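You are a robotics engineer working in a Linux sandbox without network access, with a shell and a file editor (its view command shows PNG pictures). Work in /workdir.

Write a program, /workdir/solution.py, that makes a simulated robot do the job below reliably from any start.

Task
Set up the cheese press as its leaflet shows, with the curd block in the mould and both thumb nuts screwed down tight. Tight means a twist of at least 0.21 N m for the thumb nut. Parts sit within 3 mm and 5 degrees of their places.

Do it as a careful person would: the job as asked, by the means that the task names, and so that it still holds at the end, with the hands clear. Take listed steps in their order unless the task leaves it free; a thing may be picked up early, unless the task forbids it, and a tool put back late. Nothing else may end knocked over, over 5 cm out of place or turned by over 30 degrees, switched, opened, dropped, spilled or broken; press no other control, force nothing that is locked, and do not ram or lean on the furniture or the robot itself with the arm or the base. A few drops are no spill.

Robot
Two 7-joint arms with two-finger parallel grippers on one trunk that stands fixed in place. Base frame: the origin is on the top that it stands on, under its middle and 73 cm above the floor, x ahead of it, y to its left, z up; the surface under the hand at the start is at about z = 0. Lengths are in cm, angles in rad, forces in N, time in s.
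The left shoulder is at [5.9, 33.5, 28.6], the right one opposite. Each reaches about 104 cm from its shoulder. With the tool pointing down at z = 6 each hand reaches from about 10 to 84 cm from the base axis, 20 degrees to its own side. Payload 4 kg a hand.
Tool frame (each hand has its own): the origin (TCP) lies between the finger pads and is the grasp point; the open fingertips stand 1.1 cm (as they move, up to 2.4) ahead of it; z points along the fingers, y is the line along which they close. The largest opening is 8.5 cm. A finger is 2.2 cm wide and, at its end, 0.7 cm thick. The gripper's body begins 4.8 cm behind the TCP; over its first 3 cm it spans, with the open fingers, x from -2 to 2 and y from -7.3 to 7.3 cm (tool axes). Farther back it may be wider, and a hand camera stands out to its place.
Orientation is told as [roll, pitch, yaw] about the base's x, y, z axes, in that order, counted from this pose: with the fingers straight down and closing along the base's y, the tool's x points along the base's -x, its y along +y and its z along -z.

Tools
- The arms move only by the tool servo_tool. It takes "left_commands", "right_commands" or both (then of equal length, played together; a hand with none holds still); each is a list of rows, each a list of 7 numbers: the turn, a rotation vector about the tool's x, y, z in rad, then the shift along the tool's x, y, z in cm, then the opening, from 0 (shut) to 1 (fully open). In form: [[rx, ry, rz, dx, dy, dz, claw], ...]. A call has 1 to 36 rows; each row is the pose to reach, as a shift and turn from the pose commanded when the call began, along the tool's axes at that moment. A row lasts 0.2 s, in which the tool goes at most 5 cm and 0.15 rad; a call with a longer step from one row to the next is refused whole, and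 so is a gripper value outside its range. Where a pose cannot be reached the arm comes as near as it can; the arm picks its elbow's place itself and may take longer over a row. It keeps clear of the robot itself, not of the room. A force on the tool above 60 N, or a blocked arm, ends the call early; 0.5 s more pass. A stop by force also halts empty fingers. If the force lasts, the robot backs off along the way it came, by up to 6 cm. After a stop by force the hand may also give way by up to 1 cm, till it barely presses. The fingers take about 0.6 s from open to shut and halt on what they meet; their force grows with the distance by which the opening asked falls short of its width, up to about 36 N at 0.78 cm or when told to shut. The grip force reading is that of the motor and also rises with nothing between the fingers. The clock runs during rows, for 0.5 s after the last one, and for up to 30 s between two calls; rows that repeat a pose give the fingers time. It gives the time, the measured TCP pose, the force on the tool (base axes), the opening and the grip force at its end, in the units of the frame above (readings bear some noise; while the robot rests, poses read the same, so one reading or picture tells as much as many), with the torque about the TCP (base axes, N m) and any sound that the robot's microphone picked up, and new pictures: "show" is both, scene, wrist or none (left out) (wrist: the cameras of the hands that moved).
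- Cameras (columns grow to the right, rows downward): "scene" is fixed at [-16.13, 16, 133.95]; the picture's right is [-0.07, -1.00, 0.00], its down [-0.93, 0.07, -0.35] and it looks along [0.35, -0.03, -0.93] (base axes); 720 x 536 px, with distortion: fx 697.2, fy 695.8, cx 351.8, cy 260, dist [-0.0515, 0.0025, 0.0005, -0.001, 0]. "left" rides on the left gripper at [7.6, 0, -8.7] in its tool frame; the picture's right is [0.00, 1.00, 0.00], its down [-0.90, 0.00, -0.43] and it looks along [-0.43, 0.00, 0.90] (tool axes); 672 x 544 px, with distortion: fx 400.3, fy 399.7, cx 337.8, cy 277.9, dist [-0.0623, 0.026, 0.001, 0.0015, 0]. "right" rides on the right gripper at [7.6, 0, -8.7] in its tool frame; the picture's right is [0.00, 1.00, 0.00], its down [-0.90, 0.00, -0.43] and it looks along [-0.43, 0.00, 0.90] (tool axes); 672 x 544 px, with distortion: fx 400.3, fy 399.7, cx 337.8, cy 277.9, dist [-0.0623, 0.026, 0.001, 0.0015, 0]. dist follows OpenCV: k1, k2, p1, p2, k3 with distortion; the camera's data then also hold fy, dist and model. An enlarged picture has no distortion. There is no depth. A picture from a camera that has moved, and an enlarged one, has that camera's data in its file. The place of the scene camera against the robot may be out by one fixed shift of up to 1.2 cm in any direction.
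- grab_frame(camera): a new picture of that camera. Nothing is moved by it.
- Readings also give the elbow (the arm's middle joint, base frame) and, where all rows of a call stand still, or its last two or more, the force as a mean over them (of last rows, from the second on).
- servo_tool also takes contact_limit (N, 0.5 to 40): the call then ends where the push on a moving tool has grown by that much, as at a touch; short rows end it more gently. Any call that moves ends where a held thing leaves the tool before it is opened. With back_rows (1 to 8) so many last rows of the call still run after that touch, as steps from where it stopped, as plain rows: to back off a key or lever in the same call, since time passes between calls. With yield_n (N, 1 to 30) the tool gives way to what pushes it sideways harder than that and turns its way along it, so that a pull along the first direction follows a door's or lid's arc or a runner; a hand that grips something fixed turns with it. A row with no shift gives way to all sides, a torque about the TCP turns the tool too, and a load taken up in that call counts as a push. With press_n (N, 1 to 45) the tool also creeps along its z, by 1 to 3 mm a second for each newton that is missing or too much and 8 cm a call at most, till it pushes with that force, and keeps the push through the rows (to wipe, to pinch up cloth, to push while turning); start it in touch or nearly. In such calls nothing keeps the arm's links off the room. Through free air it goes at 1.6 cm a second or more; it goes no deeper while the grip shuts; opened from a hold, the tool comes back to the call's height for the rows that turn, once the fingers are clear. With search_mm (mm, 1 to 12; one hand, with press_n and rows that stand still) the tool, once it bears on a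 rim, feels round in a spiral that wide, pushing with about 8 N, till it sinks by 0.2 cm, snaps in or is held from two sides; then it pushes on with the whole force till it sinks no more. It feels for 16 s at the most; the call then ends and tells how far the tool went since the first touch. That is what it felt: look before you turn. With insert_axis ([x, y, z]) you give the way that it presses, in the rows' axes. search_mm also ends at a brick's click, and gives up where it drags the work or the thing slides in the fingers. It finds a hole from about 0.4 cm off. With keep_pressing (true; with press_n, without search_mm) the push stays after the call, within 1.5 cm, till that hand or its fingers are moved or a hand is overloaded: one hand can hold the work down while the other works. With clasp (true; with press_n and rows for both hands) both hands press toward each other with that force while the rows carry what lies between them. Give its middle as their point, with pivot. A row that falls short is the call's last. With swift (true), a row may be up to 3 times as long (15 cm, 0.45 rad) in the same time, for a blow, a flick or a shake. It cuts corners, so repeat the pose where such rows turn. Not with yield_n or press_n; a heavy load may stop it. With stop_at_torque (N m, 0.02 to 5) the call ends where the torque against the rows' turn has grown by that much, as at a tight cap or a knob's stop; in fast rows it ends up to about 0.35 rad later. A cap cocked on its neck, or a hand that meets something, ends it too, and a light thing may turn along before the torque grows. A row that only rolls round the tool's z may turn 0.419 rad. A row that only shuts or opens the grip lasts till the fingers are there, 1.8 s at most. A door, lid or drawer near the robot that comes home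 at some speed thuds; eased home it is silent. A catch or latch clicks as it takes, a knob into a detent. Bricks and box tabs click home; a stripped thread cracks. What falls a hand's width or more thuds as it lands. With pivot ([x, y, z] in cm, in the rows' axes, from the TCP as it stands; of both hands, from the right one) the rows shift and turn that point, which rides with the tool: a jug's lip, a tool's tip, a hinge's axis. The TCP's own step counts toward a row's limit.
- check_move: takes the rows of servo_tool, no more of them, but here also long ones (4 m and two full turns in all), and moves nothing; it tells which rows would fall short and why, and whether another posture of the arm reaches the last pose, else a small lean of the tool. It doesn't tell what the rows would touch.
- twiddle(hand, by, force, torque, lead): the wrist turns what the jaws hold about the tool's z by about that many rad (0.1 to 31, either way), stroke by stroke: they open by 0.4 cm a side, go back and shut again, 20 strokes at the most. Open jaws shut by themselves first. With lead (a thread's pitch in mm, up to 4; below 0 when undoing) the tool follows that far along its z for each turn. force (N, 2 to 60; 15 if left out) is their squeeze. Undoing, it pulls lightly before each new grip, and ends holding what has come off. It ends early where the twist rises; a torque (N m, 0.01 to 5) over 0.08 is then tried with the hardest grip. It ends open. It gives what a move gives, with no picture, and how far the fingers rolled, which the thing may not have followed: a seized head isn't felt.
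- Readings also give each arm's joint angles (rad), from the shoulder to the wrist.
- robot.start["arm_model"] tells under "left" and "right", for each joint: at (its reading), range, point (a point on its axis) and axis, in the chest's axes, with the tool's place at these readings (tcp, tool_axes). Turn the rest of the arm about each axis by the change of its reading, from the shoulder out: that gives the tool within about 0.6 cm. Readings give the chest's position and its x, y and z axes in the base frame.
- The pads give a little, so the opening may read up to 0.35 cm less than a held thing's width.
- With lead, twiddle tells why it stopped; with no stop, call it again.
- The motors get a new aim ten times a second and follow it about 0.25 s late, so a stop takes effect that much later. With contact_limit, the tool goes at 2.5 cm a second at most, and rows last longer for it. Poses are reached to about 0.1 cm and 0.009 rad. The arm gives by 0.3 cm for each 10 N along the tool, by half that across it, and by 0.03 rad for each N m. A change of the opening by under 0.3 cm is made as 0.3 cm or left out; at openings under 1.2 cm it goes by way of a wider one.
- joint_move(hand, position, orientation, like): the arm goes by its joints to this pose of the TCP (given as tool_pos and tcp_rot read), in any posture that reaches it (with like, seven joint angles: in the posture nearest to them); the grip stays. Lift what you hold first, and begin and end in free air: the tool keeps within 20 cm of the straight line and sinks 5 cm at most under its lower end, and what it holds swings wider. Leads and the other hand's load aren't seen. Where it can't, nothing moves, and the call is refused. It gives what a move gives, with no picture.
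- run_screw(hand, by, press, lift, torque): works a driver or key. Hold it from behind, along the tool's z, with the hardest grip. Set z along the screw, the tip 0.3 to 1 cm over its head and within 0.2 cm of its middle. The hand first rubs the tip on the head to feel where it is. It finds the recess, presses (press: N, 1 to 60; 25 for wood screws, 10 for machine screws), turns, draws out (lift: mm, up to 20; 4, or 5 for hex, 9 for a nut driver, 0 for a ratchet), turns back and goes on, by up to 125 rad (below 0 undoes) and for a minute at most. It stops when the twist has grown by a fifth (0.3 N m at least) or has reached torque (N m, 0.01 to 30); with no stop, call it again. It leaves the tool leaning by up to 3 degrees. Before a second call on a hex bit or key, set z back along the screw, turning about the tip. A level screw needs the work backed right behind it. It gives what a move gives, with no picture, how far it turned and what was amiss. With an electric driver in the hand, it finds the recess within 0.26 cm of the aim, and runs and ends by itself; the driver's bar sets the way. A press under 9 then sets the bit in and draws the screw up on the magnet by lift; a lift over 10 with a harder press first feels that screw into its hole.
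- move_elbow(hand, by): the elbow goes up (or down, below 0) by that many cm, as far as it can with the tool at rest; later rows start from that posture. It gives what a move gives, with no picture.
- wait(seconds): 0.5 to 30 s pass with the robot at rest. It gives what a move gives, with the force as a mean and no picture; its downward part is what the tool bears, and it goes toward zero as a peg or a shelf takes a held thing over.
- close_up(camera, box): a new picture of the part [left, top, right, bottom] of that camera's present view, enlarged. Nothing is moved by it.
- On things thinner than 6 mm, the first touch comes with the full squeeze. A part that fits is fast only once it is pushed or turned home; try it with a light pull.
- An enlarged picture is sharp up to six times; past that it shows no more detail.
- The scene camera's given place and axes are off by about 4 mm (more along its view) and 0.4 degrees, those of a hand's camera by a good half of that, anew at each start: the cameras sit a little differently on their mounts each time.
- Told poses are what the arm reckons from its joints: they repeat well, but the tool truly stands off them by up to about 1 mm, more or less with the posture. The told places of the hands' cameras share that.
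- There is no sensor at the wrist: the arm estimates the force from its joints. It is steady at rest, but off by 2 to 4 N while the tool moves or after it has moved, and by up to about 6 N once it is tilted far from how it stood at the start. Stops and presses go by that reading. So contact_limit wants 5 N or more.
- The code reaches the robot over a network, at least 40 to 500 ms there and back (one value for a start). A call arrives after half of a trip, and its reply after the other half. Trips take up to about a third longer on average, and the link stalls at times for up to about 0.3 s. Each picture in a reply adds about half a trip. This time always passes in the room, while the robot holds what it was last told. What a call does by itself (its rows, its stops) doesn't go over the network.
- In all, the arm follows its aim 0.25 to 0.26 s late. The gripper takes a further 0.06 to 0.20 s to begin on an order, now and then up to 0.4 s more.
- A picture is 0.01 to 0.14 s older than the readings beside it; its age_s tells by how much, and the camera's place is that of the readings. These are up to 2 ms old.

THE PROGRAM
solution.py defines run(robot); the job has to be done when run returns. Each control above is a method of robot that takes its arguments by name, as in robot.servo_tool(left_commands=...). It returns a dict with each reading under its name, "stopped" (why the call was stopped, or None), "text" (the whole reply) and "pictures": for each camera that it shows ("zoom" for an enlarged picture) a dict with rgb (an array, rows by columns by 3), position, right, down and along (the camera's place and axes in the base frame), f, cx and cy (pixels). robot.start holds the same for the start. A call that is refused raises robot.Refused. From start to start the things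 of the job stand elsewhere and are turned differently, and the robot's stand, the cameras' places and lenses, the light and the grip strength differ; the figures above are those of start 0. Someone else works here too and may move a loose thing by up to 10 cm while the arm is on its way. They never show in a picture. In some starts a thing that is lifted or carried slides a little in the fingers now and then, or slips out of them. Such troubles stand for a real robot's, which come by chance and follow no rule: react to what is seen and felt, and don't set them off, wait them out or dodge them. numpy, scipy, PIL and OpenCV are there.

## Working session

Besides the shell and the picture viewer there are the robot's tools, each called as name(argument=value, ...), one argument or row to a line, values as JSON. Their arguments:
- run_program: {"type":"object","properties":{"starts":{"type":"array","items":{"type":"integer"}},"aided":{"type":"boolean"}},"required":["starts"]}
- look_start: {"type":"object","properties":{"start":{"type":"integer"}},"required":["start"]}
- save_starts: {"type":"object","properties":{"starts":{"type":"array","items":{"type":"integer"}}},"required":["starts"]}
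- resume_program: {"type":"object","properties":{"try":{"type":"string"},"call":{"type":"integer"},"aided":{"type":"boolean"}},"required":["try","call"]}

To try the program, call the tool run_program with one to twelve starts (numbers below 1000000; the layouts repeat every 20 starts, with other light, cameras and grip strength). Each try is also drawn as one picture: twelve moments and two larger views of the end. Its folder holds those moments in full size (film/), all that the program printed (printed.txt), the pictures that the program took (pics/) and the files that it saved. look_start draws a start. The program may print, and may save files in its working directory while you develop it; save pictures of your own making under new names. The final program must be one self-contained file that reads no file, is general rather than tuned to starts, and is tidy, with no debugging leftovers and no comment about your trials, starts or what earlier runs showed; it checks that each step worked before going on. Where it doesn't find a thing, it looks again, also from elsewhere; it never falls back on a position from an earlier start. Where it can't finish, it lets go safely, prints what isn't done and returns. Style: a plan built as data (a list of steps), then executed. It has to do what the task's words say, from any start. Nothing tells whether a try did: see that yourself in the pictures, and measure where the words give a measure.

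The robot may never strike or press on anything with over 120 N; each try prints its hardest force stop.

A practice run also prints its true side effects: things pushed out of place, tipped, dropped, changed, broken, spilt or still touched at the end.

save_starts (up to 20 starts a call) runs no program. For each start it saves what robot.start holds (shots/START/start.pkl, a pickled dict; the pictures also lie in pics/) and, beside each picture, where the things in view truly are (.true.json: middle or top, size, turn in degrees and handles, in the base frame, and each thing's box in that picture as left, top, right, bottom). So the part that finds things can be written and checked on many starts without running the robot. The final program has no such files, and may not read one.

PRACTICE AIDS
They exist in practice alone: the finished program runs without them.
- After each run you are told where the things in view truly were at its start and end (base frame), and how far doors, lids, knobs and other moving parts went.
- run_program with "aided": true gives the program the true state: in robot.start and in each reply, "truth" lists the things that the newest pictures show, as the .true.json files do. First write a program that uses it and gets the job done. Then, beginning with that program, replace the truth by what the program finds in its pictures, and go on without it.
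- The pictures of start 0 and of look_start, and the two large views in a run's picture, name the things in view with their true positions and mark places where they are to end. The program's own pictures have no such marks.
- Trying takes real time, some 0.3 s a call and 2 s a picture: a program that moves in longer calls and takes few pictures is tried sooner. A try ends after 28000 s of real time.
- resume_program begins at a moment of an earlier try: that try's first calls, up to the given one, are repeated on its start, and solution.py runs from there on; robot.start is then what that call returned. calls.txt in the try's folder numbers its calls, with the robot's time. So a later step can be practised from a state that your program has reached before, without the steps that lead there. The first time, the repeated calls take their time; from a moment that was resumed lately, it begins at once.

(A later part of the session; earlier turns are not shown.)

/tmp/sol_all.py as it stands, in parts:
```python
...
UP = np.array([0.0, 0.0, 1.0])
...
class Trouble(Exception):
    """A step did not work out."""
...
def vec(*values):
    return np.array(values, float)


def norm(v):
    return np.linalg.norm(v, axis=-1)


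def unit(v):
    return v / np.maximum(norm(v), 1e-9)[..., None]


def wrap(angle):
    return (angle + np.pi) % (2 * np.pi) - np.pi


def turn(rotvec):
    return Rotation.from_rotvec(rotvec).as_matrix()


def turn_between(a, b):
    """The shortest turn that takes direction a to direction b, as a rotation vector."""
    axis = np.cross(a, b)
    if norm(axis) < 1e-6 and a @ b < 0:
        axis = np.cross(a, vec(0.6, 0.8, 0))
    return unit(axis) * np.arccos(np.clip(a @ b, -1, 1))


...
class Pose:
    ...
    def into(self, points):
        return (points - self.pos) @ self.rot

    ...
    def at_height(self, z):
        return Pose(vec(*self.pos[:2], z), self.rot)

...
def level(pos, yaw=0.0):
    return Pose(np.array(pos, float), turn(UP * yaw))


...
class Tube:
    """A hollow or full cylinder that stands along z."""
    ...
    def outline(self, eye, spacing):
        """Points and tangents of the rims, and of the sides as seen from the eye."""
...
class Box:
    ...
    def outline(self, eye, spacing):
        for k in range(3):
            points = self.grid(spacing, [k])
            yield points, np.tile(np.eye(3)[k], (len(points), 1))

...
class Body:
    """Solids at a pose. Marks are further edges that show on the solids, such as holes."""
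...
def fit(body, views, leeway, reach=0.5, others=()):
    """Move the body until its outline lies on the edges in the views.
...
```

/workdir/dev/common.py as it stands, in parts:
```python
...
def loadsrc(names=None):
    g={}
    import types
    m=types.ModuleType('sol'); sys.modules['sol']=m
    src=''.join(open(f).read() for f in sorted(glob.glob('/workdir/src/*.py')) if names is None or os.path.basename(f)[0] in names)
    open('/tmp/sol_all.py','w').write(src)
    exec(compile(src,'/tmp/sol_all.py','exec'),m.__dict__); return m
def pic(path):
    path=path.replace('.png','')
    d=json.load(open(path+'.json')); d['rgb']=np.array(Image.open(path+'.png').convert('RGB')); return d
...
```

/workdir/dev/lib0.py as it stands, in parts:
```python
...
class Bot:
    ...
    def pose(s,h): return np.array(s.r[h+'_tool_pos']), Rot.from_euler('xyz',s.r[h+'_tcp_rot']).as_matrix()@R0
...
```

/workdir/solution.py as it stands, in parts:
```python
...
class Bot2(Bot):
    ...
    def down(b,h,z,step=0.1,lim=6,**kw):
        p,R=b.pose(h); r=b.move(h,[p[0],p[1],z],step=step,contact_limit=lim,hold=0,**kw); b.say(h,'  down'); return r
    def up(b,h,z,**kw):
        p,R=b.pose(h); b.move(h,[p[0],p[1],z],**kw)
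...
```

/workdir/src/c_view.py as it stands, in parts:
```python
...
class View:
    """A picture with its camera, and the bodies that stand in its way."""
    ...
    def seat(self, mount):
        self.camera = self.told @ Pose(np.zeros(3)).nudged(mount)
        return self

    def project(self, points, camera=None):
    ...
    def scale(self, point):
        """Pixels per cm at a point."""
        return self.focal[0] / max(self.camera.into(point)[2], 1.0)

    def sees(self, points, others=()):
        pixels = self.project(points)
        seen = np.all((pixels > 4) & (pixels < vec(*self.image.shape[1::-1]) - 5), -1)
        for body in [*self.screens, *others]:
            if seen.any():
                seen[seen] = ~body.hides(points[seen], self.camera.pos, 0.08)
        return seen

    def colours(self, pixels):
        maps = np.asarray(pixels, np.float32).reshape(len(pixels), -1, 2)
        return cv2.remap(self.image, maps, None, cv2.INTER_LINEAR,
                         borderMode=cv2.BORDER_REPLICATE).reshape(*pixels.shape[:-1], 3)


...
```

View /workdir/dev/a.png

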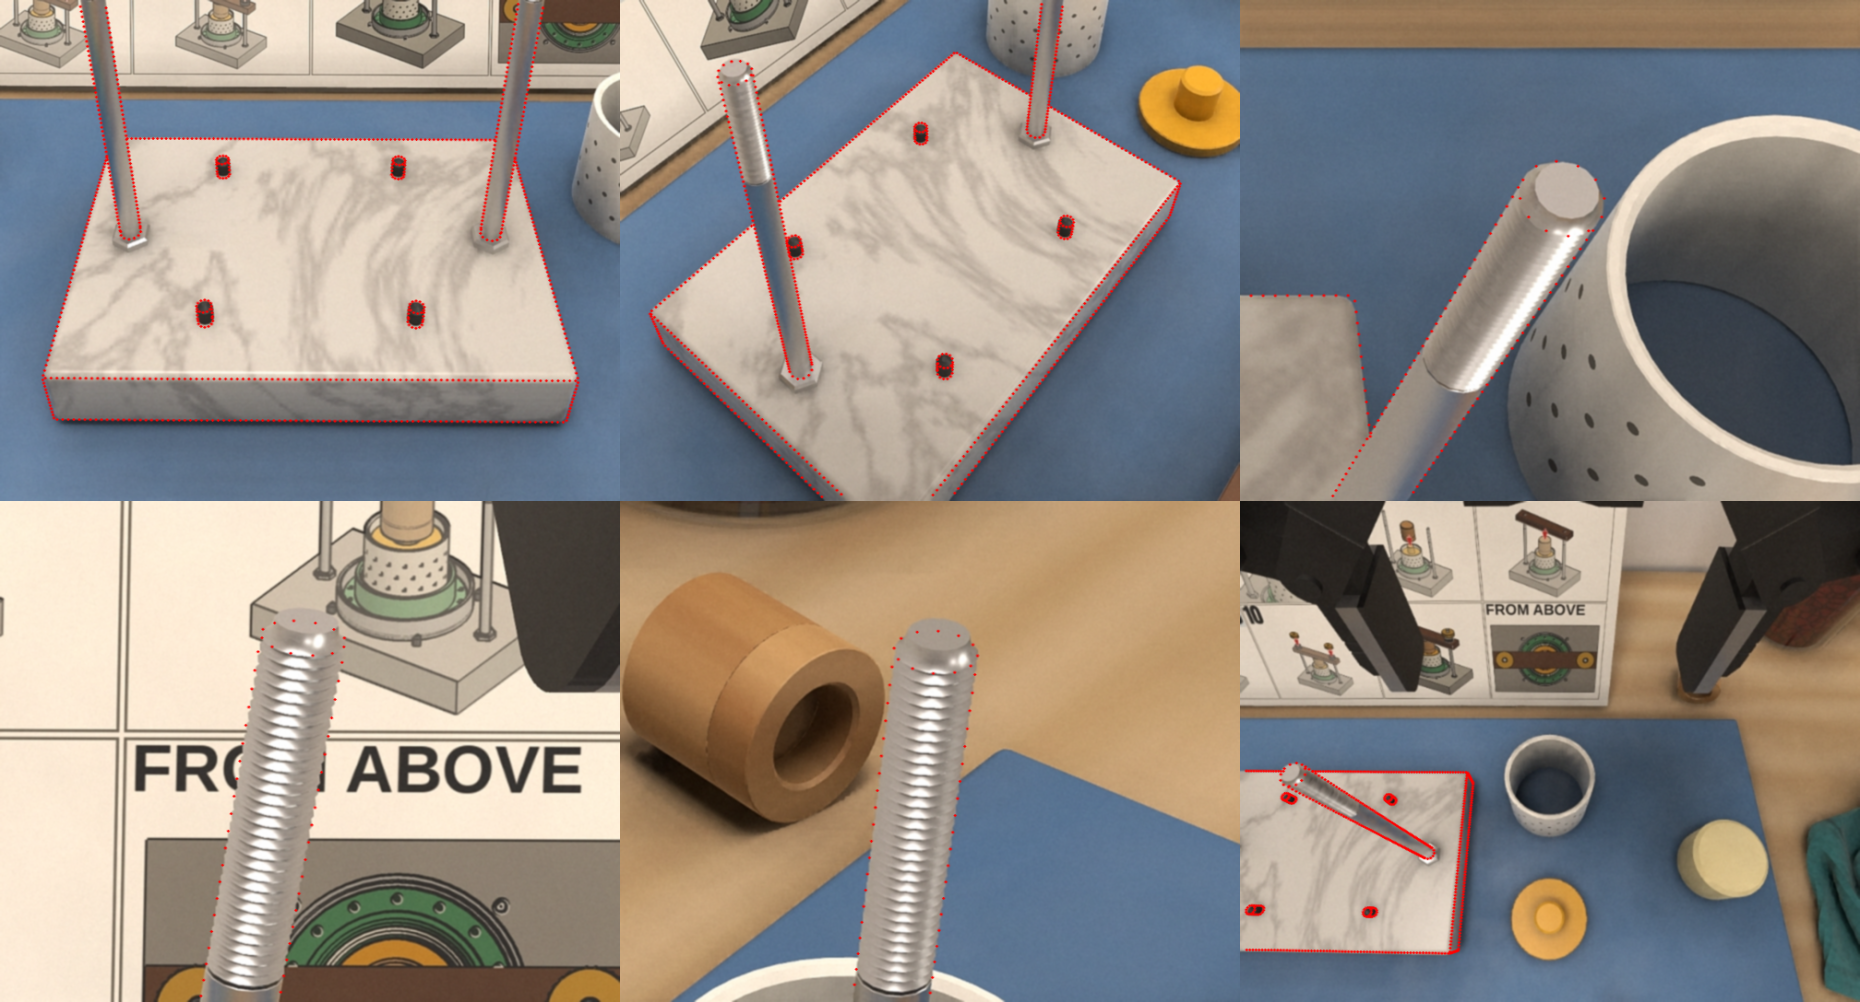

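```bash
cd /workdir && cat > dev/dims3.py <<'E'
from common import *
S=loadsrc('abc'); globals().update(S.__dict__)
T=Tube
D='/workdir/runs/004_start0/pics/'
def score(b,views):
    s=0
    for v in views:
        p,t=b.outline(v.camera.pos,0.08); k=v.sees(p); p,t=p[k],t[k]
        u=v.project(p); n=unit(v.project(p+.01*t)-u)[:,::-1]*(1,-1)
        s+=np.sum(np.tanh(norm(v.colours(u+1.2*n)-v.colours(u-1.2*n))/40)-0.1)
    return s
shapes={
'dish':(lambda a,b,c:(T(a,5,b,c),T(0,5,0,b)),[4.7,.4,1.8],(46.8,36.3,1),(6,9)),
'stand':(lambda a,b,c,d,e:(T(0,e,0,a),T(b,3.65,a,2.4-d),T(c,3.65,2.4-d,2.4)),[.5,3.2,3.3,.12,4.5],(25.3,31.6,1),(14,16)),
'mould':(lambda a,b,c:(T(a,3.1,0,5.6-c),T(b,3.1,5.6-c,5.6)),[2.7,2.8,.12],(45.5,-1.5,1),(20,23)),
'curd':(lambda a,b,c:(T(0,2.6,c,4-a),T(0,b,0,4)),[.25,2.35,.25],(40.2,-13.9,1),(25,27)),
'lid':(lambda a,b,c,d,e:(T(0,2.7,0,a),T(0,b,a,e-c),T(0,d,e-c,e)),[.6,1,.2,.85,2.8],(36.5,-1.5,1),(30,32)),
'collar':(lambda a,b,c,d:(T(a,1.2,0,d-c),T(b,1.2,d-c,d)),[.47,.55,.09,1.2],(29.5,-6.5,1),(39,42)),
'nut':(lambda a,b,c,d,e:(T(a,1.58,b,1.5-c),T(e,d,1.5-c,1.5),T(a,.8,0,b)),[.44,.4,.08,1.52,.49],(17.3,-6.8,0),(44,47)),
'block':(lambda a,b,c,d,e:(T(0,1.9,a,4-b),T(c,1.9,0,a),T(0,d,4-b,4-e)),[1.2,.2,1.1,1.7,0],None,(35,37)),
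'bar':(lambda a,b,c,d,e:(Box((-a,-b,0),(a,b,c)),T(0,d,1,c+.03,0,e),T(0,d,1,c+.03,0,-e)),[1.6,9.2,1.6,.52,7.2],(25.5,14,2.2),(51,52)),
}
ims=[]; m=np.load('m0.npy')
for n,(f,d,p,ids) in shapes.items():
    d=np.array(d,float); vs=[View(pic(D+f'{i:03d}_zoom')).seat(m*(n not in('dish','stand'))) for i in ids]
    if p is None:
        a=vec(np.cos(-.24),np.sin(-.24),0); pose=Pose(vec(57.5,-15.8,1.9)-2*a,turn(turn_between(UP,a)))
    else: pose=level(p)
    bs=[Body(f(*d),pose)]*2
    for it in range(3):
        bs=[fit(Body(f(*d),b.pose),[v],(1,1,.05 if n!='bar' else .005,.003,.003,.3 if p is None else .003),.6 if it==0 else .1)[0] for b,v in zip(bs,vs)]
        for k in range(len(d)):
            c=d[k]+np.arange(-.06,.061,.01); sc=[sum(score(Body(f(*np.r_[d[:k],x,d[k+1:]]),b.pose),[v]) for b,v in zip(bs,vs)) for x in c]; d[k]=c[np.argmax(sc)]
    print(n,d.round(2),[np.round(b.pose.pos-pose.pos,2) for b in bs])
E
cd dev; python3 dims3.py; cd ..; python3 - <<'E'
from PIL import Image
a=Image.open('runs/004_start0/pics/012_left.png') if 0 else None
M=Image.new('RGB',(1500,520))
M.paste(Image.open('shots/15/pics/000_scene.png').crop((60,0,260,208)).resize((500,520),Image.LANCZOS),(0,0))
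M.paste(Image.open('shots/19/pics/000_scene.png').crop((280,0,520,249)).resize((500,520),Image.LANCZOS),(500,0))
M.paste(Image.open('shots/17/pics/000_scene.png').crop((130,0,370,249)).resize((500,520),Image.LANCZOS),(1000,0))
M.save('dev/a.png')
E
```

```text
dish [4.7  0.39 1.78] [array([-0.03,  0.01, -0.3 ]), array([ 0.1 ,  0.06, -0.28])]
stand [0.46 3.21 3.37 0.04 4.56] [array([-0.03,  0.02, -0.33]), array([ 0.08,  0.09, -0.27])]
mould [2.76 2.76 0.04] [array([-0.07, -0.04, -0.05]), array([ 0.02, -0.02, -0.02])]
curd [0.27 2.3  0.3 ] [array([-0.06, -0.01, -0.07]), array([ 0.04, -0.05, -0.05])]
lid [0.62 1.01 0.18 0.85 2.72] [array([ 0.02, -0.02, -0.1 ]), array([ 0.17, -0.04, -0.03])]
collar [0.47 0.55 0.07 1.2 ] [array([-0.05, -0.02,  0.07]), array([ 0.09, -0.05, -0.06])]
nut [0.47 0.52 0.02 1.55 0.47] [array([-0.12, -0.04,  0.26]), array([-0.14, -0.01,  0.2 ])]
block [1.17 0.17 1.18 1.75 0.  ] [array([-0.15, -0.07,  0.04]), array([-0.07, -0.06, -0.07])]
bar [1.59 9.2  1.58 0.51 7.2 ] [array([-0.06, -0.05, -0.  ]), array([-0.04, -0.05, -0.  ])]
```

View /workdir/dev/a.png

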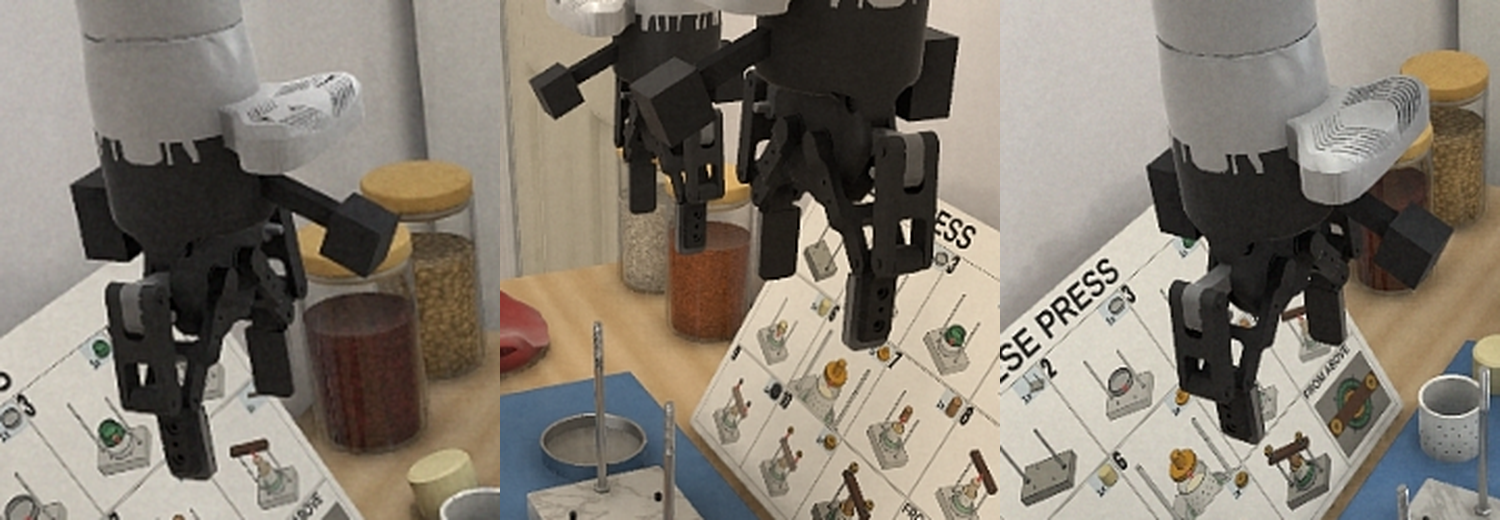

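```bash
cd /workdir && cat > src/d_parts.py <<'E'

# ------------------------------------------------------------------------------ the press's parts

ROD_OFFSET, ROD_TOP, SLAB_TOP = 7.2, 18.6, 3.0
BOARD_TOP = 1.0
PITCH = 0.125

BASE = (Box((-6.19, -9.2, 0.45), (6.19, 9.2, 2.94)),
        *(Tube(0, 0.26, SLAB_TOP, 3.78, x, y) for x in (-3.84, 3.84) for y in (-3.84, 3.84)),
        *(Tube(0, 0.4, 3.4, ROD_TOP - 0.14, 0, y) for y in (-ROD_OFFSET, ROD_OFFSET)),
        *(Tube(0, 0.27, ROD_TOP - 0.14, ROD_TOP, 0, y) for y in (-ROD_OFFSET, ROD_OFFSET)))

SOLIDS = {
    "dish": (Tube(4.7, 5.0, 0.4, 1.79), Tube(0, 5.0, 0, 0.4)),
    "stand": (Tube(0, 4.55, 0, 0.48), Tube(3.25, 3.65, 0.48, 2.39)),
    "mould": (Tube(2.77, 3.1, 0, 5.58),),
    "curd": (Tube(0, 2.6, 0.29, 3.72), Tube(0, 2.31, 0, 4.0)),
    "lid": (Tube(0, 2.7, 0, 0.65), Tube(0, 1.0, 0.65, 2.6), Tube(0, 0.83, 2.6, 2.78)),
    "block": (Tube(0, 1.9, 1.2, 3.83), Tube(1.15, 1.9, 0, 1.2), Tube(0, 1.74, 3.83, 4.0)),
    "bar": (Box((-1.59, -9.19, 0), (1.59, 9.19, 1.59)),),
    "collar": (Tube(0.48, 1.2, 0, 1.18),),
    "nut": (Tube(0.48, 1.59, 0.5, 1.49), Tube(0.48, 0.8, 0, 0.5)),
}

E
cat > src/f_arm.py <<'E'

# ----------------------------------------------------------------------------------------- arms

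MAX_OPENING = 8.5


def fingertip(opening):
    """How far the fingertips stand ahead of the TCP."""
    return np.sqrt(5.715 ** 2 - (opening / 2 - 0.49) ** 2) - 3.25


def finger_solids(opening):
    half, tip = opening / 2, fingertip(opening)
    links = ((1.12, half, half + 0.8, tip - 1.2, tip), (1.12, half, half + 1.4, tip - 3.9, tip - 1.2),
             (1.5, half, half + 2.2, tip - 4.6, tip - 3.7), (2.0, half - 1.2, 4.9 + 0.57 * half, tip - 6.4, tip - 4.4),
             (2.0, 0, 6.3 + 0.24 * half, -9.5, tip - 6.2))
    return tuple(Box((-x, min(side * near, side * far), low), (x, max(side * near, side * far), high))
                 for x, near, far, low, high in links for side in (-1, 1))


WRIST = (Box((-3.0, -3.8, -9.0), (3.0, 3.8, -6.2)), Tube(0, 4.3, -15.0, -8.5), Tube(0, 4.8, -36.0, -15.0),
         Box((3.5, -1.6, -12.5), (10.3, 1.6, -7.9)), Box((-6.2, -2.0, -14.5), (-3.5, 2.0, -8.5)),
         Box((3.5, -4.7, -18.5), (7.6, 4.7, -14.5)))


def tool_rotation(yaw, swing=(0, 0, 0)):
    return turn(vec(*swing)) @ turn(UP * yaw) @ TOOL_DOWN


def split_rotation(rot):
    """A tool's rotation as its yaw and its swing away from straight down."""
    swing = turn_between(-UP, rot[:, 2])
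    return Pose(np.zeros(3), turn(-swing) @ rot @ TOOL_DOWN).yaw, swing


class Link:
    """Calls the robot and keeps its newest readings."""

    def __init__(self, robot):
        self.robot, self.readings = robot, robot.start

    def call(self, control, **arguments):
        try:
            reply = getattr(self.robot, control)(**arguments)
        except self.robot.Refused as refusal:
            raise Trouble(f"{control} was refused: {refusal}") from refusal
        if "left_tool_pos" in reply:
            self.readings = reply
        return reply


class Arm:
    UPPER, FORE, HAND = 42.1, 31.4, 30.95

    def __init__(self, link, side):
        self.link, self.side = link, side
        start = link.robot.start
        model = start["arm_model"][side]
        self.shoulder = vec(*model["point"][0][:2], model["point"][1][2]) + start["chest position"]
        self.handed = -np.sign(model["axis"][0][2])
        self.opening = min(self.read("grip_width"), MAX_OPENING)
        self.mount = np.zeros(6)

    def read(self, name):
        return self.link.readings[f"{self.side}_{name}"]

    @property
    def pose(self):
        return Pose(vec(*self.read("tool_pos")), Rotation.from_euler("xyz", self.read("tcp_rot")).as_matrix() @ TOOL_DOWN)

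    def bearing(self, pose):
        reach = pose.pos - self.HAND * pose.axis - self.shoulder
        return np.arctan2(reach[1], reach[0])

    def posture(self, pose):
        """Joint angles, with the elbow up, for a pose; and the distance from shoulder to wrist."""
        reach = pose.pos - self.HAND * pose.axis - self.shoulder
        span, bearing = norm(reach), self.bearing(pose)
        bend = np.arccos(np.clip((span ** 2 - self.UPPER ** 2 - self.FORE ** 2) / (2 * self.UPPER * self.FORE), -1, 1))
        lean = np.arccos(reach[2] / span) - np.arctan2(self.FORE * np.sin(bend), self.UPPER + self.FORE * np.cos(bend))
        across = vec(-np.sin(bearing), np.cos(bearing), 0)
        forearm = turn(across * (lean + bend)) @ UP
        hinge = unit(np.cross(forearm, pose.axis))
        twist = np.arctan2(np.cross(across, hinge) @ forearm, across @ hinge)
        roll = np.arctan2(np.cross(hinge, pose.rot[:, 1]) @ pose.axis, hinge @ pose.rot[:, 1])
        return vec(-self.handed * bearing, lean, 0, bend, self.handed * twist, np.arccos(forearm @ pose.axis),
                   wrap(self.handed * roll + np.pi)), span

    def strain(self, pose):
        """0 for an easy pose, 1 or more for one at the arm's limits."""
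        joints, span = self.posture(pose)
        return max(0, (26.5 - span) / 2.2, (span - 65) / 7, (abs(joints[6]) - 2.3) / 0.45, (joints[5] - 1.8) / 0.17,
                   (0.6 - joints[5]) / 0.3, (abs(joints[4]) - 1.3) / 0.7, (abs(joints[0]) - 1.5) / 0.5)

    def route(self, goals, step):
        """Poses a row apart, through the goals. The wrist turns the way that its stops allow."""
        poses, here, roll = [], self.pose, self.read("joint angles")[6]
        for goal in goals:
            (yaw, swing), (goal_yaw, goal_swing) = split_rotation(here.rot), split_rotation(goal.rot)
            spin, swept = wrap(goal_yaw - yaw), wrap(self.bearing(goal) - self.bearing(here))
            if abs(spin) > 0.1 or abs(swept) > 0.1:
                wanted = self.posture(goal)[0][6]
                spin = min(spin + 2 * np.pi * vec(-1, 0, 1), key=lambda s: abs(roll - self.handed * (s - swept) - wanted))
            roll -= self.handed * (spin - swept)
            count = int(max(norm(goal.pos - here.pos) / step, (abs(spin) + norm(goal_swing - swing)) / 0.14)) + 1
            poses += [Pose(here.pos + (goal.pos - here.pos) * u, tool_rotation(yaw + spin * u, swing + (goal_swing - swing) * u))
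                      for u in [*np.arange(1, count + 1) / count, 1]]
            here = goal
        return poses

    def rows(self, start, poses):
        return [[*map(float, Rotation.from_matrix(start.rot.T @ pose.rot).as_rotvec()), *map(float, start.into(pose.pos)),
                 float(self.opening / MAX_OPENING)] for pose in poses]

    def play(self, poses, **options):
        """Run through the poses; gives the reason if the robot stopped on the way."""
        start = self.pose
        for first in range(0, len(poses), 36):
            piece = poses[first:first + 36]
            reply = self.link.call("servo_tool", **{f"{self.side}_commands": self.rows(start, piece)}, **options)
            if reply["stopped"]:
                return reply["stopped"]
            start = piece[-1]
        return None

    def move(self, *goals, step=3.5, **options):
        return self.play(self.route(goals, step), **options)

    def set_opening(self, opening):
        self.opening = float(np.clip(opening, 0, MAX_OPENING))
        self.play([self.pose] * 3)
        return self.read("grip_width")

    def unfold(self, goal):
        """Go by the joints to a pose in free air, into the posture with the elbow up."""
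        self.link.call("joint_move", hand=self.side, position=[*map(float, goal.pos)],
                       orientation=[*map(float, Rotation.from_matrix(goal.rot @ TOOL_DOWN).as_euler("xyz"))],
                       like=[*map(float, self.posture(goal)[0])])

    def look(self):
        picture = self.link.call("grab_frame", camera=self.side)["pictures"][self.side]
        return View(picture, [Body(finger_solids(self.read("grip_width")), self.pose)]).seat(self.mount)

    def zoom(self, view, point, radius):
        """A sharper view of what lies round a point in the present view."""
        middle, half = view.project(point), radius * view.scale(point)
        box = np.clip([middle - half, middle + half], 0, view.image.shape[1::-1]).astype(int)
        if (box[1] - box[0]).min() < 20:
            return view
        picture = self.link.call("close_up", camera=self.side, box=box.ravel().tolist())["pictures"]["zoom"]
        return View(picture, view.screens).seat(self.mount)

E
cat > dev/t_survey.py <<'E'

def run(robot):
    import pickle
    link=Link(robot); arms={s:Arm(link,s) for s in('left','right')}
    T=robot.start['truth']; log=[]
    def snap(a,tag):
        r=link.call('grab_frame',camera=a.side); p=r['pictures'][a.side]
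        log.append(dict(tag=tag,side=a.side,pic=p,pos=a.pose.pos,rot=a.pose.rot,w=a.read('grip_width'),truth=r['truth']))
        j=a.read('joint angles'); print(tag,a.side,link.readings['time'],a.pose.pos,np.round(j,2),a.posture(a.pose)[0].round(2),round(a.strain(a.pose),2))
    P=lambda x,y,z,yaw,sw=(0,0,0): Pose(vec(x,y,z),tool_rotation(np.radians(yaw),sw))
    for a,p in ((arms['left'],P(33,54,36,-90)),(arms['right'],P(33,-28,36,90))):
        a.move(a.pose.at_height(36)); a.unfold(p); a.move(p); snap(a,'survey')
    for a,p in ((arms['left'],P(33,34,36,-90)),(arms['right'],P(33,-8,36,90))):
        a.move(p); snap(a,'survey')
    bar=[t for t in T if t['name']=='cross bar'][0]['centre']; B=vec(bar[0]+15,bar[1],0)
    arms['right'].move(P(30,-38,36,90))
    for a,park in ((arms['left'],P(30,58,36,-90)),(arms['right'],P(30,-38,36,90))):
        for yaw in (-90,170,70):
            yaw=yaw*a.handed; R=tool_rotation(np.radians(yaw))
            p=Pose(B+vec(0,0,27)+R@vec(2,0,0),R)
            if a.strain(p)>1:
                d=unit(vec(*(B-a.shoulder)[:2],0)); p=Pose(p.pos-9*d,turn(np.cross(d,UP)*0.3)@R)
            a.move(p); snap(a,'calib')
        a.move(park)
    pickle.dump(log,open('survey.pkl','wb'))
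E
cat src/[abcdf]_*.py dev/t_survey.py > solution.py
```

```text
(no output)
```

run_program(
  starts=[1,16],
  aided=true,
)

```text
start 1: the program ran to its end; ended at 66 s after 27 calls; force stops 0; side effects: none; picture: runs/012_start1/film.png
truly, at the start (base frame, cm): whey dish middle [36.2, 45.7, 1.9], turned -80.0 degrees; draining stand middle [22.6, 44.5, 2.2], turned 66.0 degrees; cheese mould middle [47.9, 7.9, 3.8], turned -56.0 degrees; curd block middle [42.4, -2.8, 3.0], turned -170.0 degrees; mould lid middle [36.5, 8.5, 2.4], turned -90.0 degrees; pressing block middle [34.2, -5.6, 3.0], turned 6.0 degrees; cross bar middle [25.5, 24.0, 3.0], turned -90.0 degrees; spacer collar middle [30.2, 35.3, 1.6], turned -77.0 degrees; spacer collar middle [29.5, 3.5, 1.6], turned -90.0 degrees; thumb nut middle [20.9, 3.3, 1.8], turned -40.0 degrees; thumb nut middle [19.5, -7.3, 0.9], turned 107.0 degrees; cheese press base middle [40.5, 24.0, 10.3], turned -90.0 degrees; blue work board middle [37.0, 24.0, 1.1], turned -90.0 degrees; cheese press leaflet middle [64.5, 24.0, 13.3], turned -90.0 degrees; teal t-shirt middle [38.8, -21.1, 3.2], its own corners (two of the hem, then the upper outer ends) [[30.9, -21.5, 0.1], [38.1, -20.7, 0.1], [43.7, -30.9, 0.1], [33.3, -13.4, 0.1]], the middle of its top edge [47.2, -23.3, 0.5], 20% lying open; lid middle [66.5, -18.0, 16.7], turned -90.0 degrees
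truly, at the end (base frame, cm): whey dish middle [36.2, 45.7, 1.9], turned -80.0 degrees; draining stand middle [22.6, 44.5, 2.2], turned 66.0 degrees; cheese mould middle [47.9, 7.9, 3.8], turned -56.0 degrees; curd block middle [42.4, -2.8, 3.0], turned -170.0 degrees; mould lid middle [36.5, 8.5, 2.4], turned -90.0 degrees; pressing block middle [34.2, -5.6, 3.0], turned 6.0 degrees; cross bar middle [25.5, 24.0, 3.0], turned -90.0 degrees; spacer collar middle [30.2, 35.3, 1.6], turned -77.0 degrees; spacer collar middle [29.5, 3.5, 1.6], turned -90.0 degrees; thumb nut middle [20.9, 3.3, 1.8], turned -40.0 degrees; thumb nut middle [19.5, -7.3, 0.9], turned 107.0 degrees; teal t-shirt middle [38.8, -21.1, 3.2], its own corners (two of the hem, then the upper outer ends) [[30.9, -21.5, 0.1], [38.1, -20.7, 0.1], [43.7, -30.9, 0.1], [33.3, -13.4, 0.1]], the middle of its top edge [47.2, -23.3, 0.5], 20% lying open; red napkin middle [36.5, 74.8, 1.7], its own corners [[34.4, 85.2, 0.1], [27.2, 73.5, 0.5], [35.6, 60.4, 2.6], [46.7, 80.4, 0.1]], 35% lying open; lid middle [66.5, 66.0, 16.7], turned -90.0 degrees
survey left 12.3 [32.97 54.02 36.07] [-0.62  0.07  0.06  1.62 -0.01  1.46 -0.89] [-0.67  0.07  0.    1.61 -0.    1.45 -0.9 ] 0
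survey right 26.8 [ 33.01 -27.97  35.99] [ 0.17 -0.09 -0.01  1.77  0.    1.46 -1.75] [ 0.19 -0.09  0.    1.77  0.    1.46 -1.76] 0
survey left 28.9 [33.04 33.96 35.97] [-0.33 -0.1  -0.25  1.78 -0.02  1.46 -1.49] [-0.03 -0.1   0.    1.78  0.    1.46 -1.54] 0
survey right 30.9 [32.89 -8.   36.05] [ 0.48  0.14 -0.32  1.54  0.05  1.46 -2.36] [ 0.75  0.13  0.    1.55  0.    1.46 -2.32] 0.04
calib left 35.3 [40.54 26.   26.99] [-0.14  0.18 -0.4   1.81  0.07  1.18 -1.85] [ 0.2   0.15  0.    1.82 -0.    1.17 -1.77] 0
calib left 38.7 [42.48 23.68 27.01] [-0.34  0.29 -0.76  1.73  0.21  1.21 -0.29] [ 0.25  0.21  0.    1.75 -0.    1.19 -0.07] 0
calib left 42.2 [39.8  22.13 27.01] [-0.6   0.36 -1.21  1.79  0.37  1.23  1.21] [0.31 0.15 0.   1.82 0.   1.16 1.61] 0
calib right 52.6 [40.42 21.94 26.77] [ 0.96  0.94 -0.23  0.51  0.19  1.7  -2.64] [ 1.01  0.93  0.    0.51  0.    1.7  -2.59] 0.88
calib right 56.5 [37.9  16.69 27.07] [ 0.62  0.57 -0.64  1.35  0.42  1.04 -1.12] [ 1.    0.49  0.    1.37 -0.01  0.98 -0.82] 0
calib right 59.9 [35.14 18.2  27.06] [ 0.51  0.7  -1.04  1.35  0.74  1.16  0.35] [1.05 0.49 0.   1.37 0.   0.99 0.87] 0

start 16: the program ran to its end; ended at 63 s after 27 calls; force stops 0; side effects: none; picture: runs/012_start16/film.png
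truly, at the start (base frame, cm): whey dish middle [44.5, 44.0, 1.9], turned -90.0 degrees; draining stand middle [31.3, 47.2, 2.2], turned 172.0 degrees; cheese mould middle [45.5, 8.5, 3.8], turned -90.0 degrees; curd block middle [48.7, -1.5, 3.0], turned -18.0 degrees; mould lid middle [36.5, 8.5, 2.4], turned -90.0 degrees; pressing block middle [38.4, -4.7, 3.0], turned 43.0 degrees; cross bar middle [25.5, 24.0, 3.0], turned -90.0 degrees; spacer collar middle [30.7, 29.8, 1.6], turned 14.0 degrees; spacer collar middle [17.7, 2.8, 0.6], turned -26.0 degrees; thumb nut middle [30.1, 3.1, 1.8], turned -138.0 degrees; thumb nut middle [23.6, -9.9, 1.2], turned -46.0 degrees; teal t-shirt middle [38.8, -21.0, 3.2], its own corners (two of the hem, then the upper outer ends) [[30.9, -21.5, 0.1], [38.1, -20.7, 0.1], [43.7, -30.9, 0.1], [33.3, -13.4, 0.1]], the middle of its top edge [47.2, -23.3, 0.5], 20% lying open; lid middle [66.5, 66.0, 16.7], turned -90.0 degrees; lid middle [66.5, -18.0, 16.7], turned -90.0 degrees; cheese press base middle [40.5, 24.0, 10.3], turned -90.0 degrees; blue work board middle [37.0, 24.0, 1.1], turned -90.0 degrees
truly, at the end (base frame, cm): whey dish middle [44.5, 44.0, 1.9], turned -90.0 degrees; draining stand middle [31.3, 47.2, 2.2], turned 172.0 degrees; cheese mould middle [45.5, 8.5, 3.8], turned -90.0 degrees; curd block middle [48.7, -1.5, 3.0], turned -18.0 degrees; mould lid middle [36.5, 8.5, 2.4], turned -90.0 degrees; pressing block middle [38.4, -4.7, 3.0], turned 43.0 degrees; cross bar middle [25.5, 24.0, 3.0], turned -90.0 degrees; spacer collar middle [30.7, 29.8, 1.6], turned 14.0 degrees; spacer collar middle [17.7, 2.8, 0.6], turned -26.0 degrees; thumb nut middle [30.1, 3.1, 1.8], turned -138.0 degrees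; thumb nut middle [23.6, -9.9, 1.2], turned -46.0 degrees; teal t-shirt middle [38.8, -21.0, 3.2], its own corners (two of the hem, then the upper outer ends) [[30.9, -21.5, 0.1], [38.1, -20.7, 0.1], [43.7, -30.9, 0.1], [33.3, -13.4, 0.1]], the middle of its top edge [47.2, -23.3, 0.5], 20% lying open; red napkin middle [36.5, 74.8, 1.7], its own corners [[34.4, 85.2, 0.1], [27.1, 73.6, 0.5], [35.6, 60.4, 2.6], [46.7, 80.4, 0.1]], 35% lying open
survey left 7.5 [32.96 53.99 36.03] [-0.64  0.07  0.02  1.62  0.    1.45 -0.91] [-0.66  0.07  0.    1.62  0.01  1.45 -0.92] 0
survey right 22.5 [ 32.96 -27.99  35.98] [ 0.17 -0.09 -0.    1.78  0.    1.46 -1.75] [ 0.18 -0.09  0.    1.78  0.    1.45 -1.75] 0
survey left 24.7 [33.03 33.97 35.99] [-0.36 -0.1  -0.28  1.78 -0.03  1.46 -1.49] [-0.04 -0.1   0.    1.78 -0.    1.46 -1.53] 0
survey right 26.9 [33.05 -7.99 36.02] [ 0.48  0.15 -0.31  1.53  0.04  1.47 -2.36] [ 0.74  0.14  0.    1.54 -0.    1.47 -2.32] 0.04
calib left 31.5 [40.55 25.98 26.97] [-0.16  0.18 -0.42  1.81  0.08  1.18 -1.86] [ 0.2   0.15  0.    1.82 -0.    1.17 -1.77] 0
calib left 35.1 [42.51 23.67 27.  ] [-0.32  0.28 -0.72  1.73  0.2   1.2  -0.28] [ 0.25  0.21  0.    1.75  0.    1.19 -0.08] 0
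calib left 38.7 [39.78 22.16 27.03] [-0.61  0.37 -1.22  1.79  0.37  1.24  1.2 ] [ 0.31  0.15  0.    1.82 -0.    1.17  1.61] 0
calib right 49.1 [40.4  21.97 27.09] [ 0.96  0.94 -0.23  0.5   0.19  1.71 -2.64] [ 1.01  0.93  0.    0.51  0.    1.7  -2.58] 0.88
calib right 53.1 [37.89 16.69 27.06] [ 0.61  0.57 -0.65  1.36  0.42  1.03 -1.12] [ 0.99  0.49  0.    1.38 -0.02  0.98 -0.81] 0
calib right 56.7 [35.14 18.18 27.  ] [ 0.51  0.7  -1.04  1.36  0.75  1.15  0.35] [1.06 0.49 0.   1.38 0.01 0.97 0.86] 0
```

```bash
cd /workdir; ls; ls src dev runs; cat src/a_head.py src/b_shapes.py
```

```text
dev
pics
runs
shots
solution.py
src
start0
dev:
a.png
b.png
common.py
dims.py
dims2.py
dims3.py
lib0.py
m0.npy
m0.png
m1.png
m2.png
m3.png
m4.png
mont.py
t_survey.py
truth.py

runs:
002_start3
003_start0
004_start0
005_start3
006_start18
007_start18
008_start18
009_start18
010_start18
011_start18
012_start1
012_start16

src:
a_head.py
b_shapes.py
c_view.py
d_parts.py
f_arm.py
"""Set up the cheese press: stack its parts in the leaflet's order and tighten both thumb nuts.

Lengths are in cm, angles in rad. The parts are found by fitting their shapes to the pictures of
the hand cameras. PLAN, at the end of the file, lists the steps; run() works through it.
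"""
from dataclasses import dataclass, field, replace

import cv2
import numpy as np
from scipy.spatial.transform import Rotation

UP = np.array([0.0, 0.0, 1.0])
TOOL_DOWN = np.diag([-1.0, 1.0, -1.0])


class Trouble(Exception):
    """A step did not work out."""


# ------------------------------------------------------------------------------------- geometry

def vec(*values):
    return np.array(values, float)


def norm(v):
    return np.linalg.norm(v, axis=-1)


def unit(v):
    return v / np.maximum(norm(v), 1e-9)[..., None]


def wrap(angle):
    return (angle + np.pi) % (2 * np.pi) - np.pi


def turn(rotvec):
    return Rotation.from_rotvec(rotvec).as_matrix()


def turn_between(a, b):
    """The shortest turn that takes direction a to direction b, as a rotation vector."""
    axis = np.cross(a, b)
    if norm(axis) < 1e-6 and a @ b < 0:
        axis = np.cross(a, vec(0.6, 0.8, 0))
    return unit(axis) * np.arccos(np.clip(a @ b, -1, 1))


@dataclass(frozen=True)
class Pose:
    pos: np.ndarray
    rot: np.ndarray = field(default_factory=lambda: np.eye(3))

    def __matmul__(self, other):
        return Pose(self.out(other.pos), self.rot @ other.rot)

    def inverse(self):
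        return Pose(-self.pos @ self.rot, self.rot.T)

    def out(self, points):
        return points @ self.rot.T + self.pos

    def into(self, points):
        return (points - self.pos) @ self.rot

    def shifted(self, by):
        return Pose(self.pos + by, self.rot)

    def at_height(self, z):
        return Pose(vec(*self.pos[:2], z), self.rot)

    def nudged(self, step):
        return Pose(self.pos + step[:3], turn(step[3:]) @ self.rot)

    @property
    def axis(self):
        return self.rot[:, 2]

    @property
    def tilt(self):
        return np.arccos(np.clip(self.rot[2, 2], -1, 1))

    @property
    def yaw(self):
        return np.arctan2(self.rot[1, 0], self.rot[0, 0])


def level(pos, yaw=0.0):
    return Pose(np.array(pos, float), turn(UP * yaw))


# --------------------------------------------------------------------------------------- shapes

@dataclass(frozen=True)
class Tube:
    """A hollow or full cylinder that stands along z."""
    inner: float
    outer: float
    low: float
    high: float
    x: float = 0.0
    y: float = 0.0

    def distance(self, points):
        radius = np.hypot(points[..., 0] - self.x, points[..., 1] - self.y)
        across = np.maximum(radius - self.outer, self.inner - radius if self.inner else -np.inf)
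        along = np.maximum(points[..., 2] - self.high, self.low - points[..., 2])
        return np.hypot(np.maximum(across, 0), np.maximum(along, 0)) + np.minimum(np.maximum(across, along), 0)

    def hides(self, points, eye, margin):
        ray = eye - points
        rise = np.where(np.abs(ray[:, 2]) < 1e-9, 1e-9, ray[:, 2])
        ends = (vec(self.low - margin, self.high + margin)[:, None] - points[:, 2]) / rise
        first, last = np.maximum(ends.min(0), 0), np.minimum(ends.max(0), 1)
        start, flat = points[:, :2] - (self.x, self.y), ray[:, :2]
        nearest = np.clip(-(start * flat).sum(1) / np.maximum((flat ** 2).sum(1), 1e-9), first, last)
        radii = [norm(start + flat * t[:, None]) for t in (nearest, first, last)]
        return (first < last) & (radii[0] < self.outer + margin) & (np.maximum(*radii[1:]) > self.inner - margin)

    def outline(self, eye, spacing):
        """Points and tangents of the rims, and of the sides as seen from the eye."""
        for radius in filter(None, (self.inner, self.outer)):
            angles = np.linspace(0, 2 * np.pi, max(12, int(2 * np.pi * radius / spacing)), endpoint=False)
            ring = np.c_[np.cos(angles), np.sin(angles), 0 * angles]
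            for z in (self.low, self.high):
                yield ring * radius + (self.x, self.y, z), np.cross(UP, ring)
        sight = eye[:2] - (self.x, self.y)
        if norm(sight) > self.outer:
            heights = np.arange(self.low + spacing, self.high - spacing / 2, spacing)
            for side in (-1, 1):
                angle = np.arctan2(sight[1], sight[0]) + side * np.arccos(self.outer / norm(sight))
                foot = vec(self.x + self.outer * np.cos(angle), self.y + self.outer * np.sin(angle), 0)
                yield foot + heights[:, None] * UP, np.tile(UP, (len(heights), 1))

    def skin(self, spacing):
        """Points all over the surface."""
        spots = [(r, z) for z in (self.low, self.high) for r in spread(self.inner, self.outer, spacing)]
        spots += [(r, z) for r in filter(None, (self.inner, self.outer)) for z in spread(self.low, self.high, spacing)]
        return np.array([(self.x + r * np.cos(a), self.y + r * np.sin(a), z)
                         for r, z in spots for a in spread(0, 2 * np.pi, spacing / r)])


@dataclass(frozen=True)
class Box:
    low: tuple
    high: tuple

    def distance(self, points):
        gap = np.maximum(points - self.high, self.low - points)
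        return norm(np.maximum(gap, 0)) + np.minimum(gap.max(-1), 0)

    def hides(self, points, eye, margin):
        ray = np.where(np.abs(eye - points) < 1e-9, 1e-9, eye - points)
        ends = (np.array([vec(*self.low) - margin, vec(*self.high) + margin])[:, None] - points) / ray
        return np.maximum(ends.min(0).max(1), 0) < np.minimum(ends.max(0).min(1), 1)

    def grid(self, spacing, free):
        ticks = [spread(self.low[k], self.high[k], spacing) if k in free else (self.low[k], self.high[k])
                 for k in range(3)]
        return np.stack(np.meshgrid(*ticks), -1).reshape(-1, 3)

    def outline(self, eye, spacing):
        for k in range(3):
            points = self.grid(spacing, [k])
            yield points, np.tile(np.eye(3)[k], (len(points), 1))

    def skin(self, spacing):
        return np.vstack([self.grid(spacing, free) for free in ((0, 1), (1, 2), (0, 2))])


def spread(low, high, spacing):
    """The middles of equal pieces of a stretch, about so far apart."""
    count = max(1, round((high - low) / spacing))
    return low + (np.arange(count) + 0.5) * (high - low) / count


@dataclass(frozen=True)
class Body:
    """Solids at a pose. Marks are further edges that show on the solids, such as holes."""
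    solids: tuple
    pose: Pose
    marks: tuple = ()

    def at(self, pose):
        return replace(self, pose=pose)

    def distance(self, points):
        local = self.pose.into(points)
        return np.min([solid.distance(local) for solid in self.solids], 0)

    def hides(self, points, eye, margin):
        local, eye = self.pose.into(points), self.pose.into(eye)
        return np.any([solid.hides(local, eye, margin) for solid in self.solids], 0)

    def outline(self, eye, spacing):
        pieces = [piece for solid in self.solids + self.marks for piece in solid.outline(self.pose.into(eye), spacing)]
        points, tangents = (np.vstack(part) for part in zip(*pieces))
        points, tangents = self.pose.out(points), tangents @ self.pose.rot.T
        seen = ~self.hides(points, eye, -0.02)
        return points[seen], tangents[seen]

    def skin(self, spacing):
        return self.pose.out(np.vstack([solid.skin(spacing) for solid in self.solids]))
```

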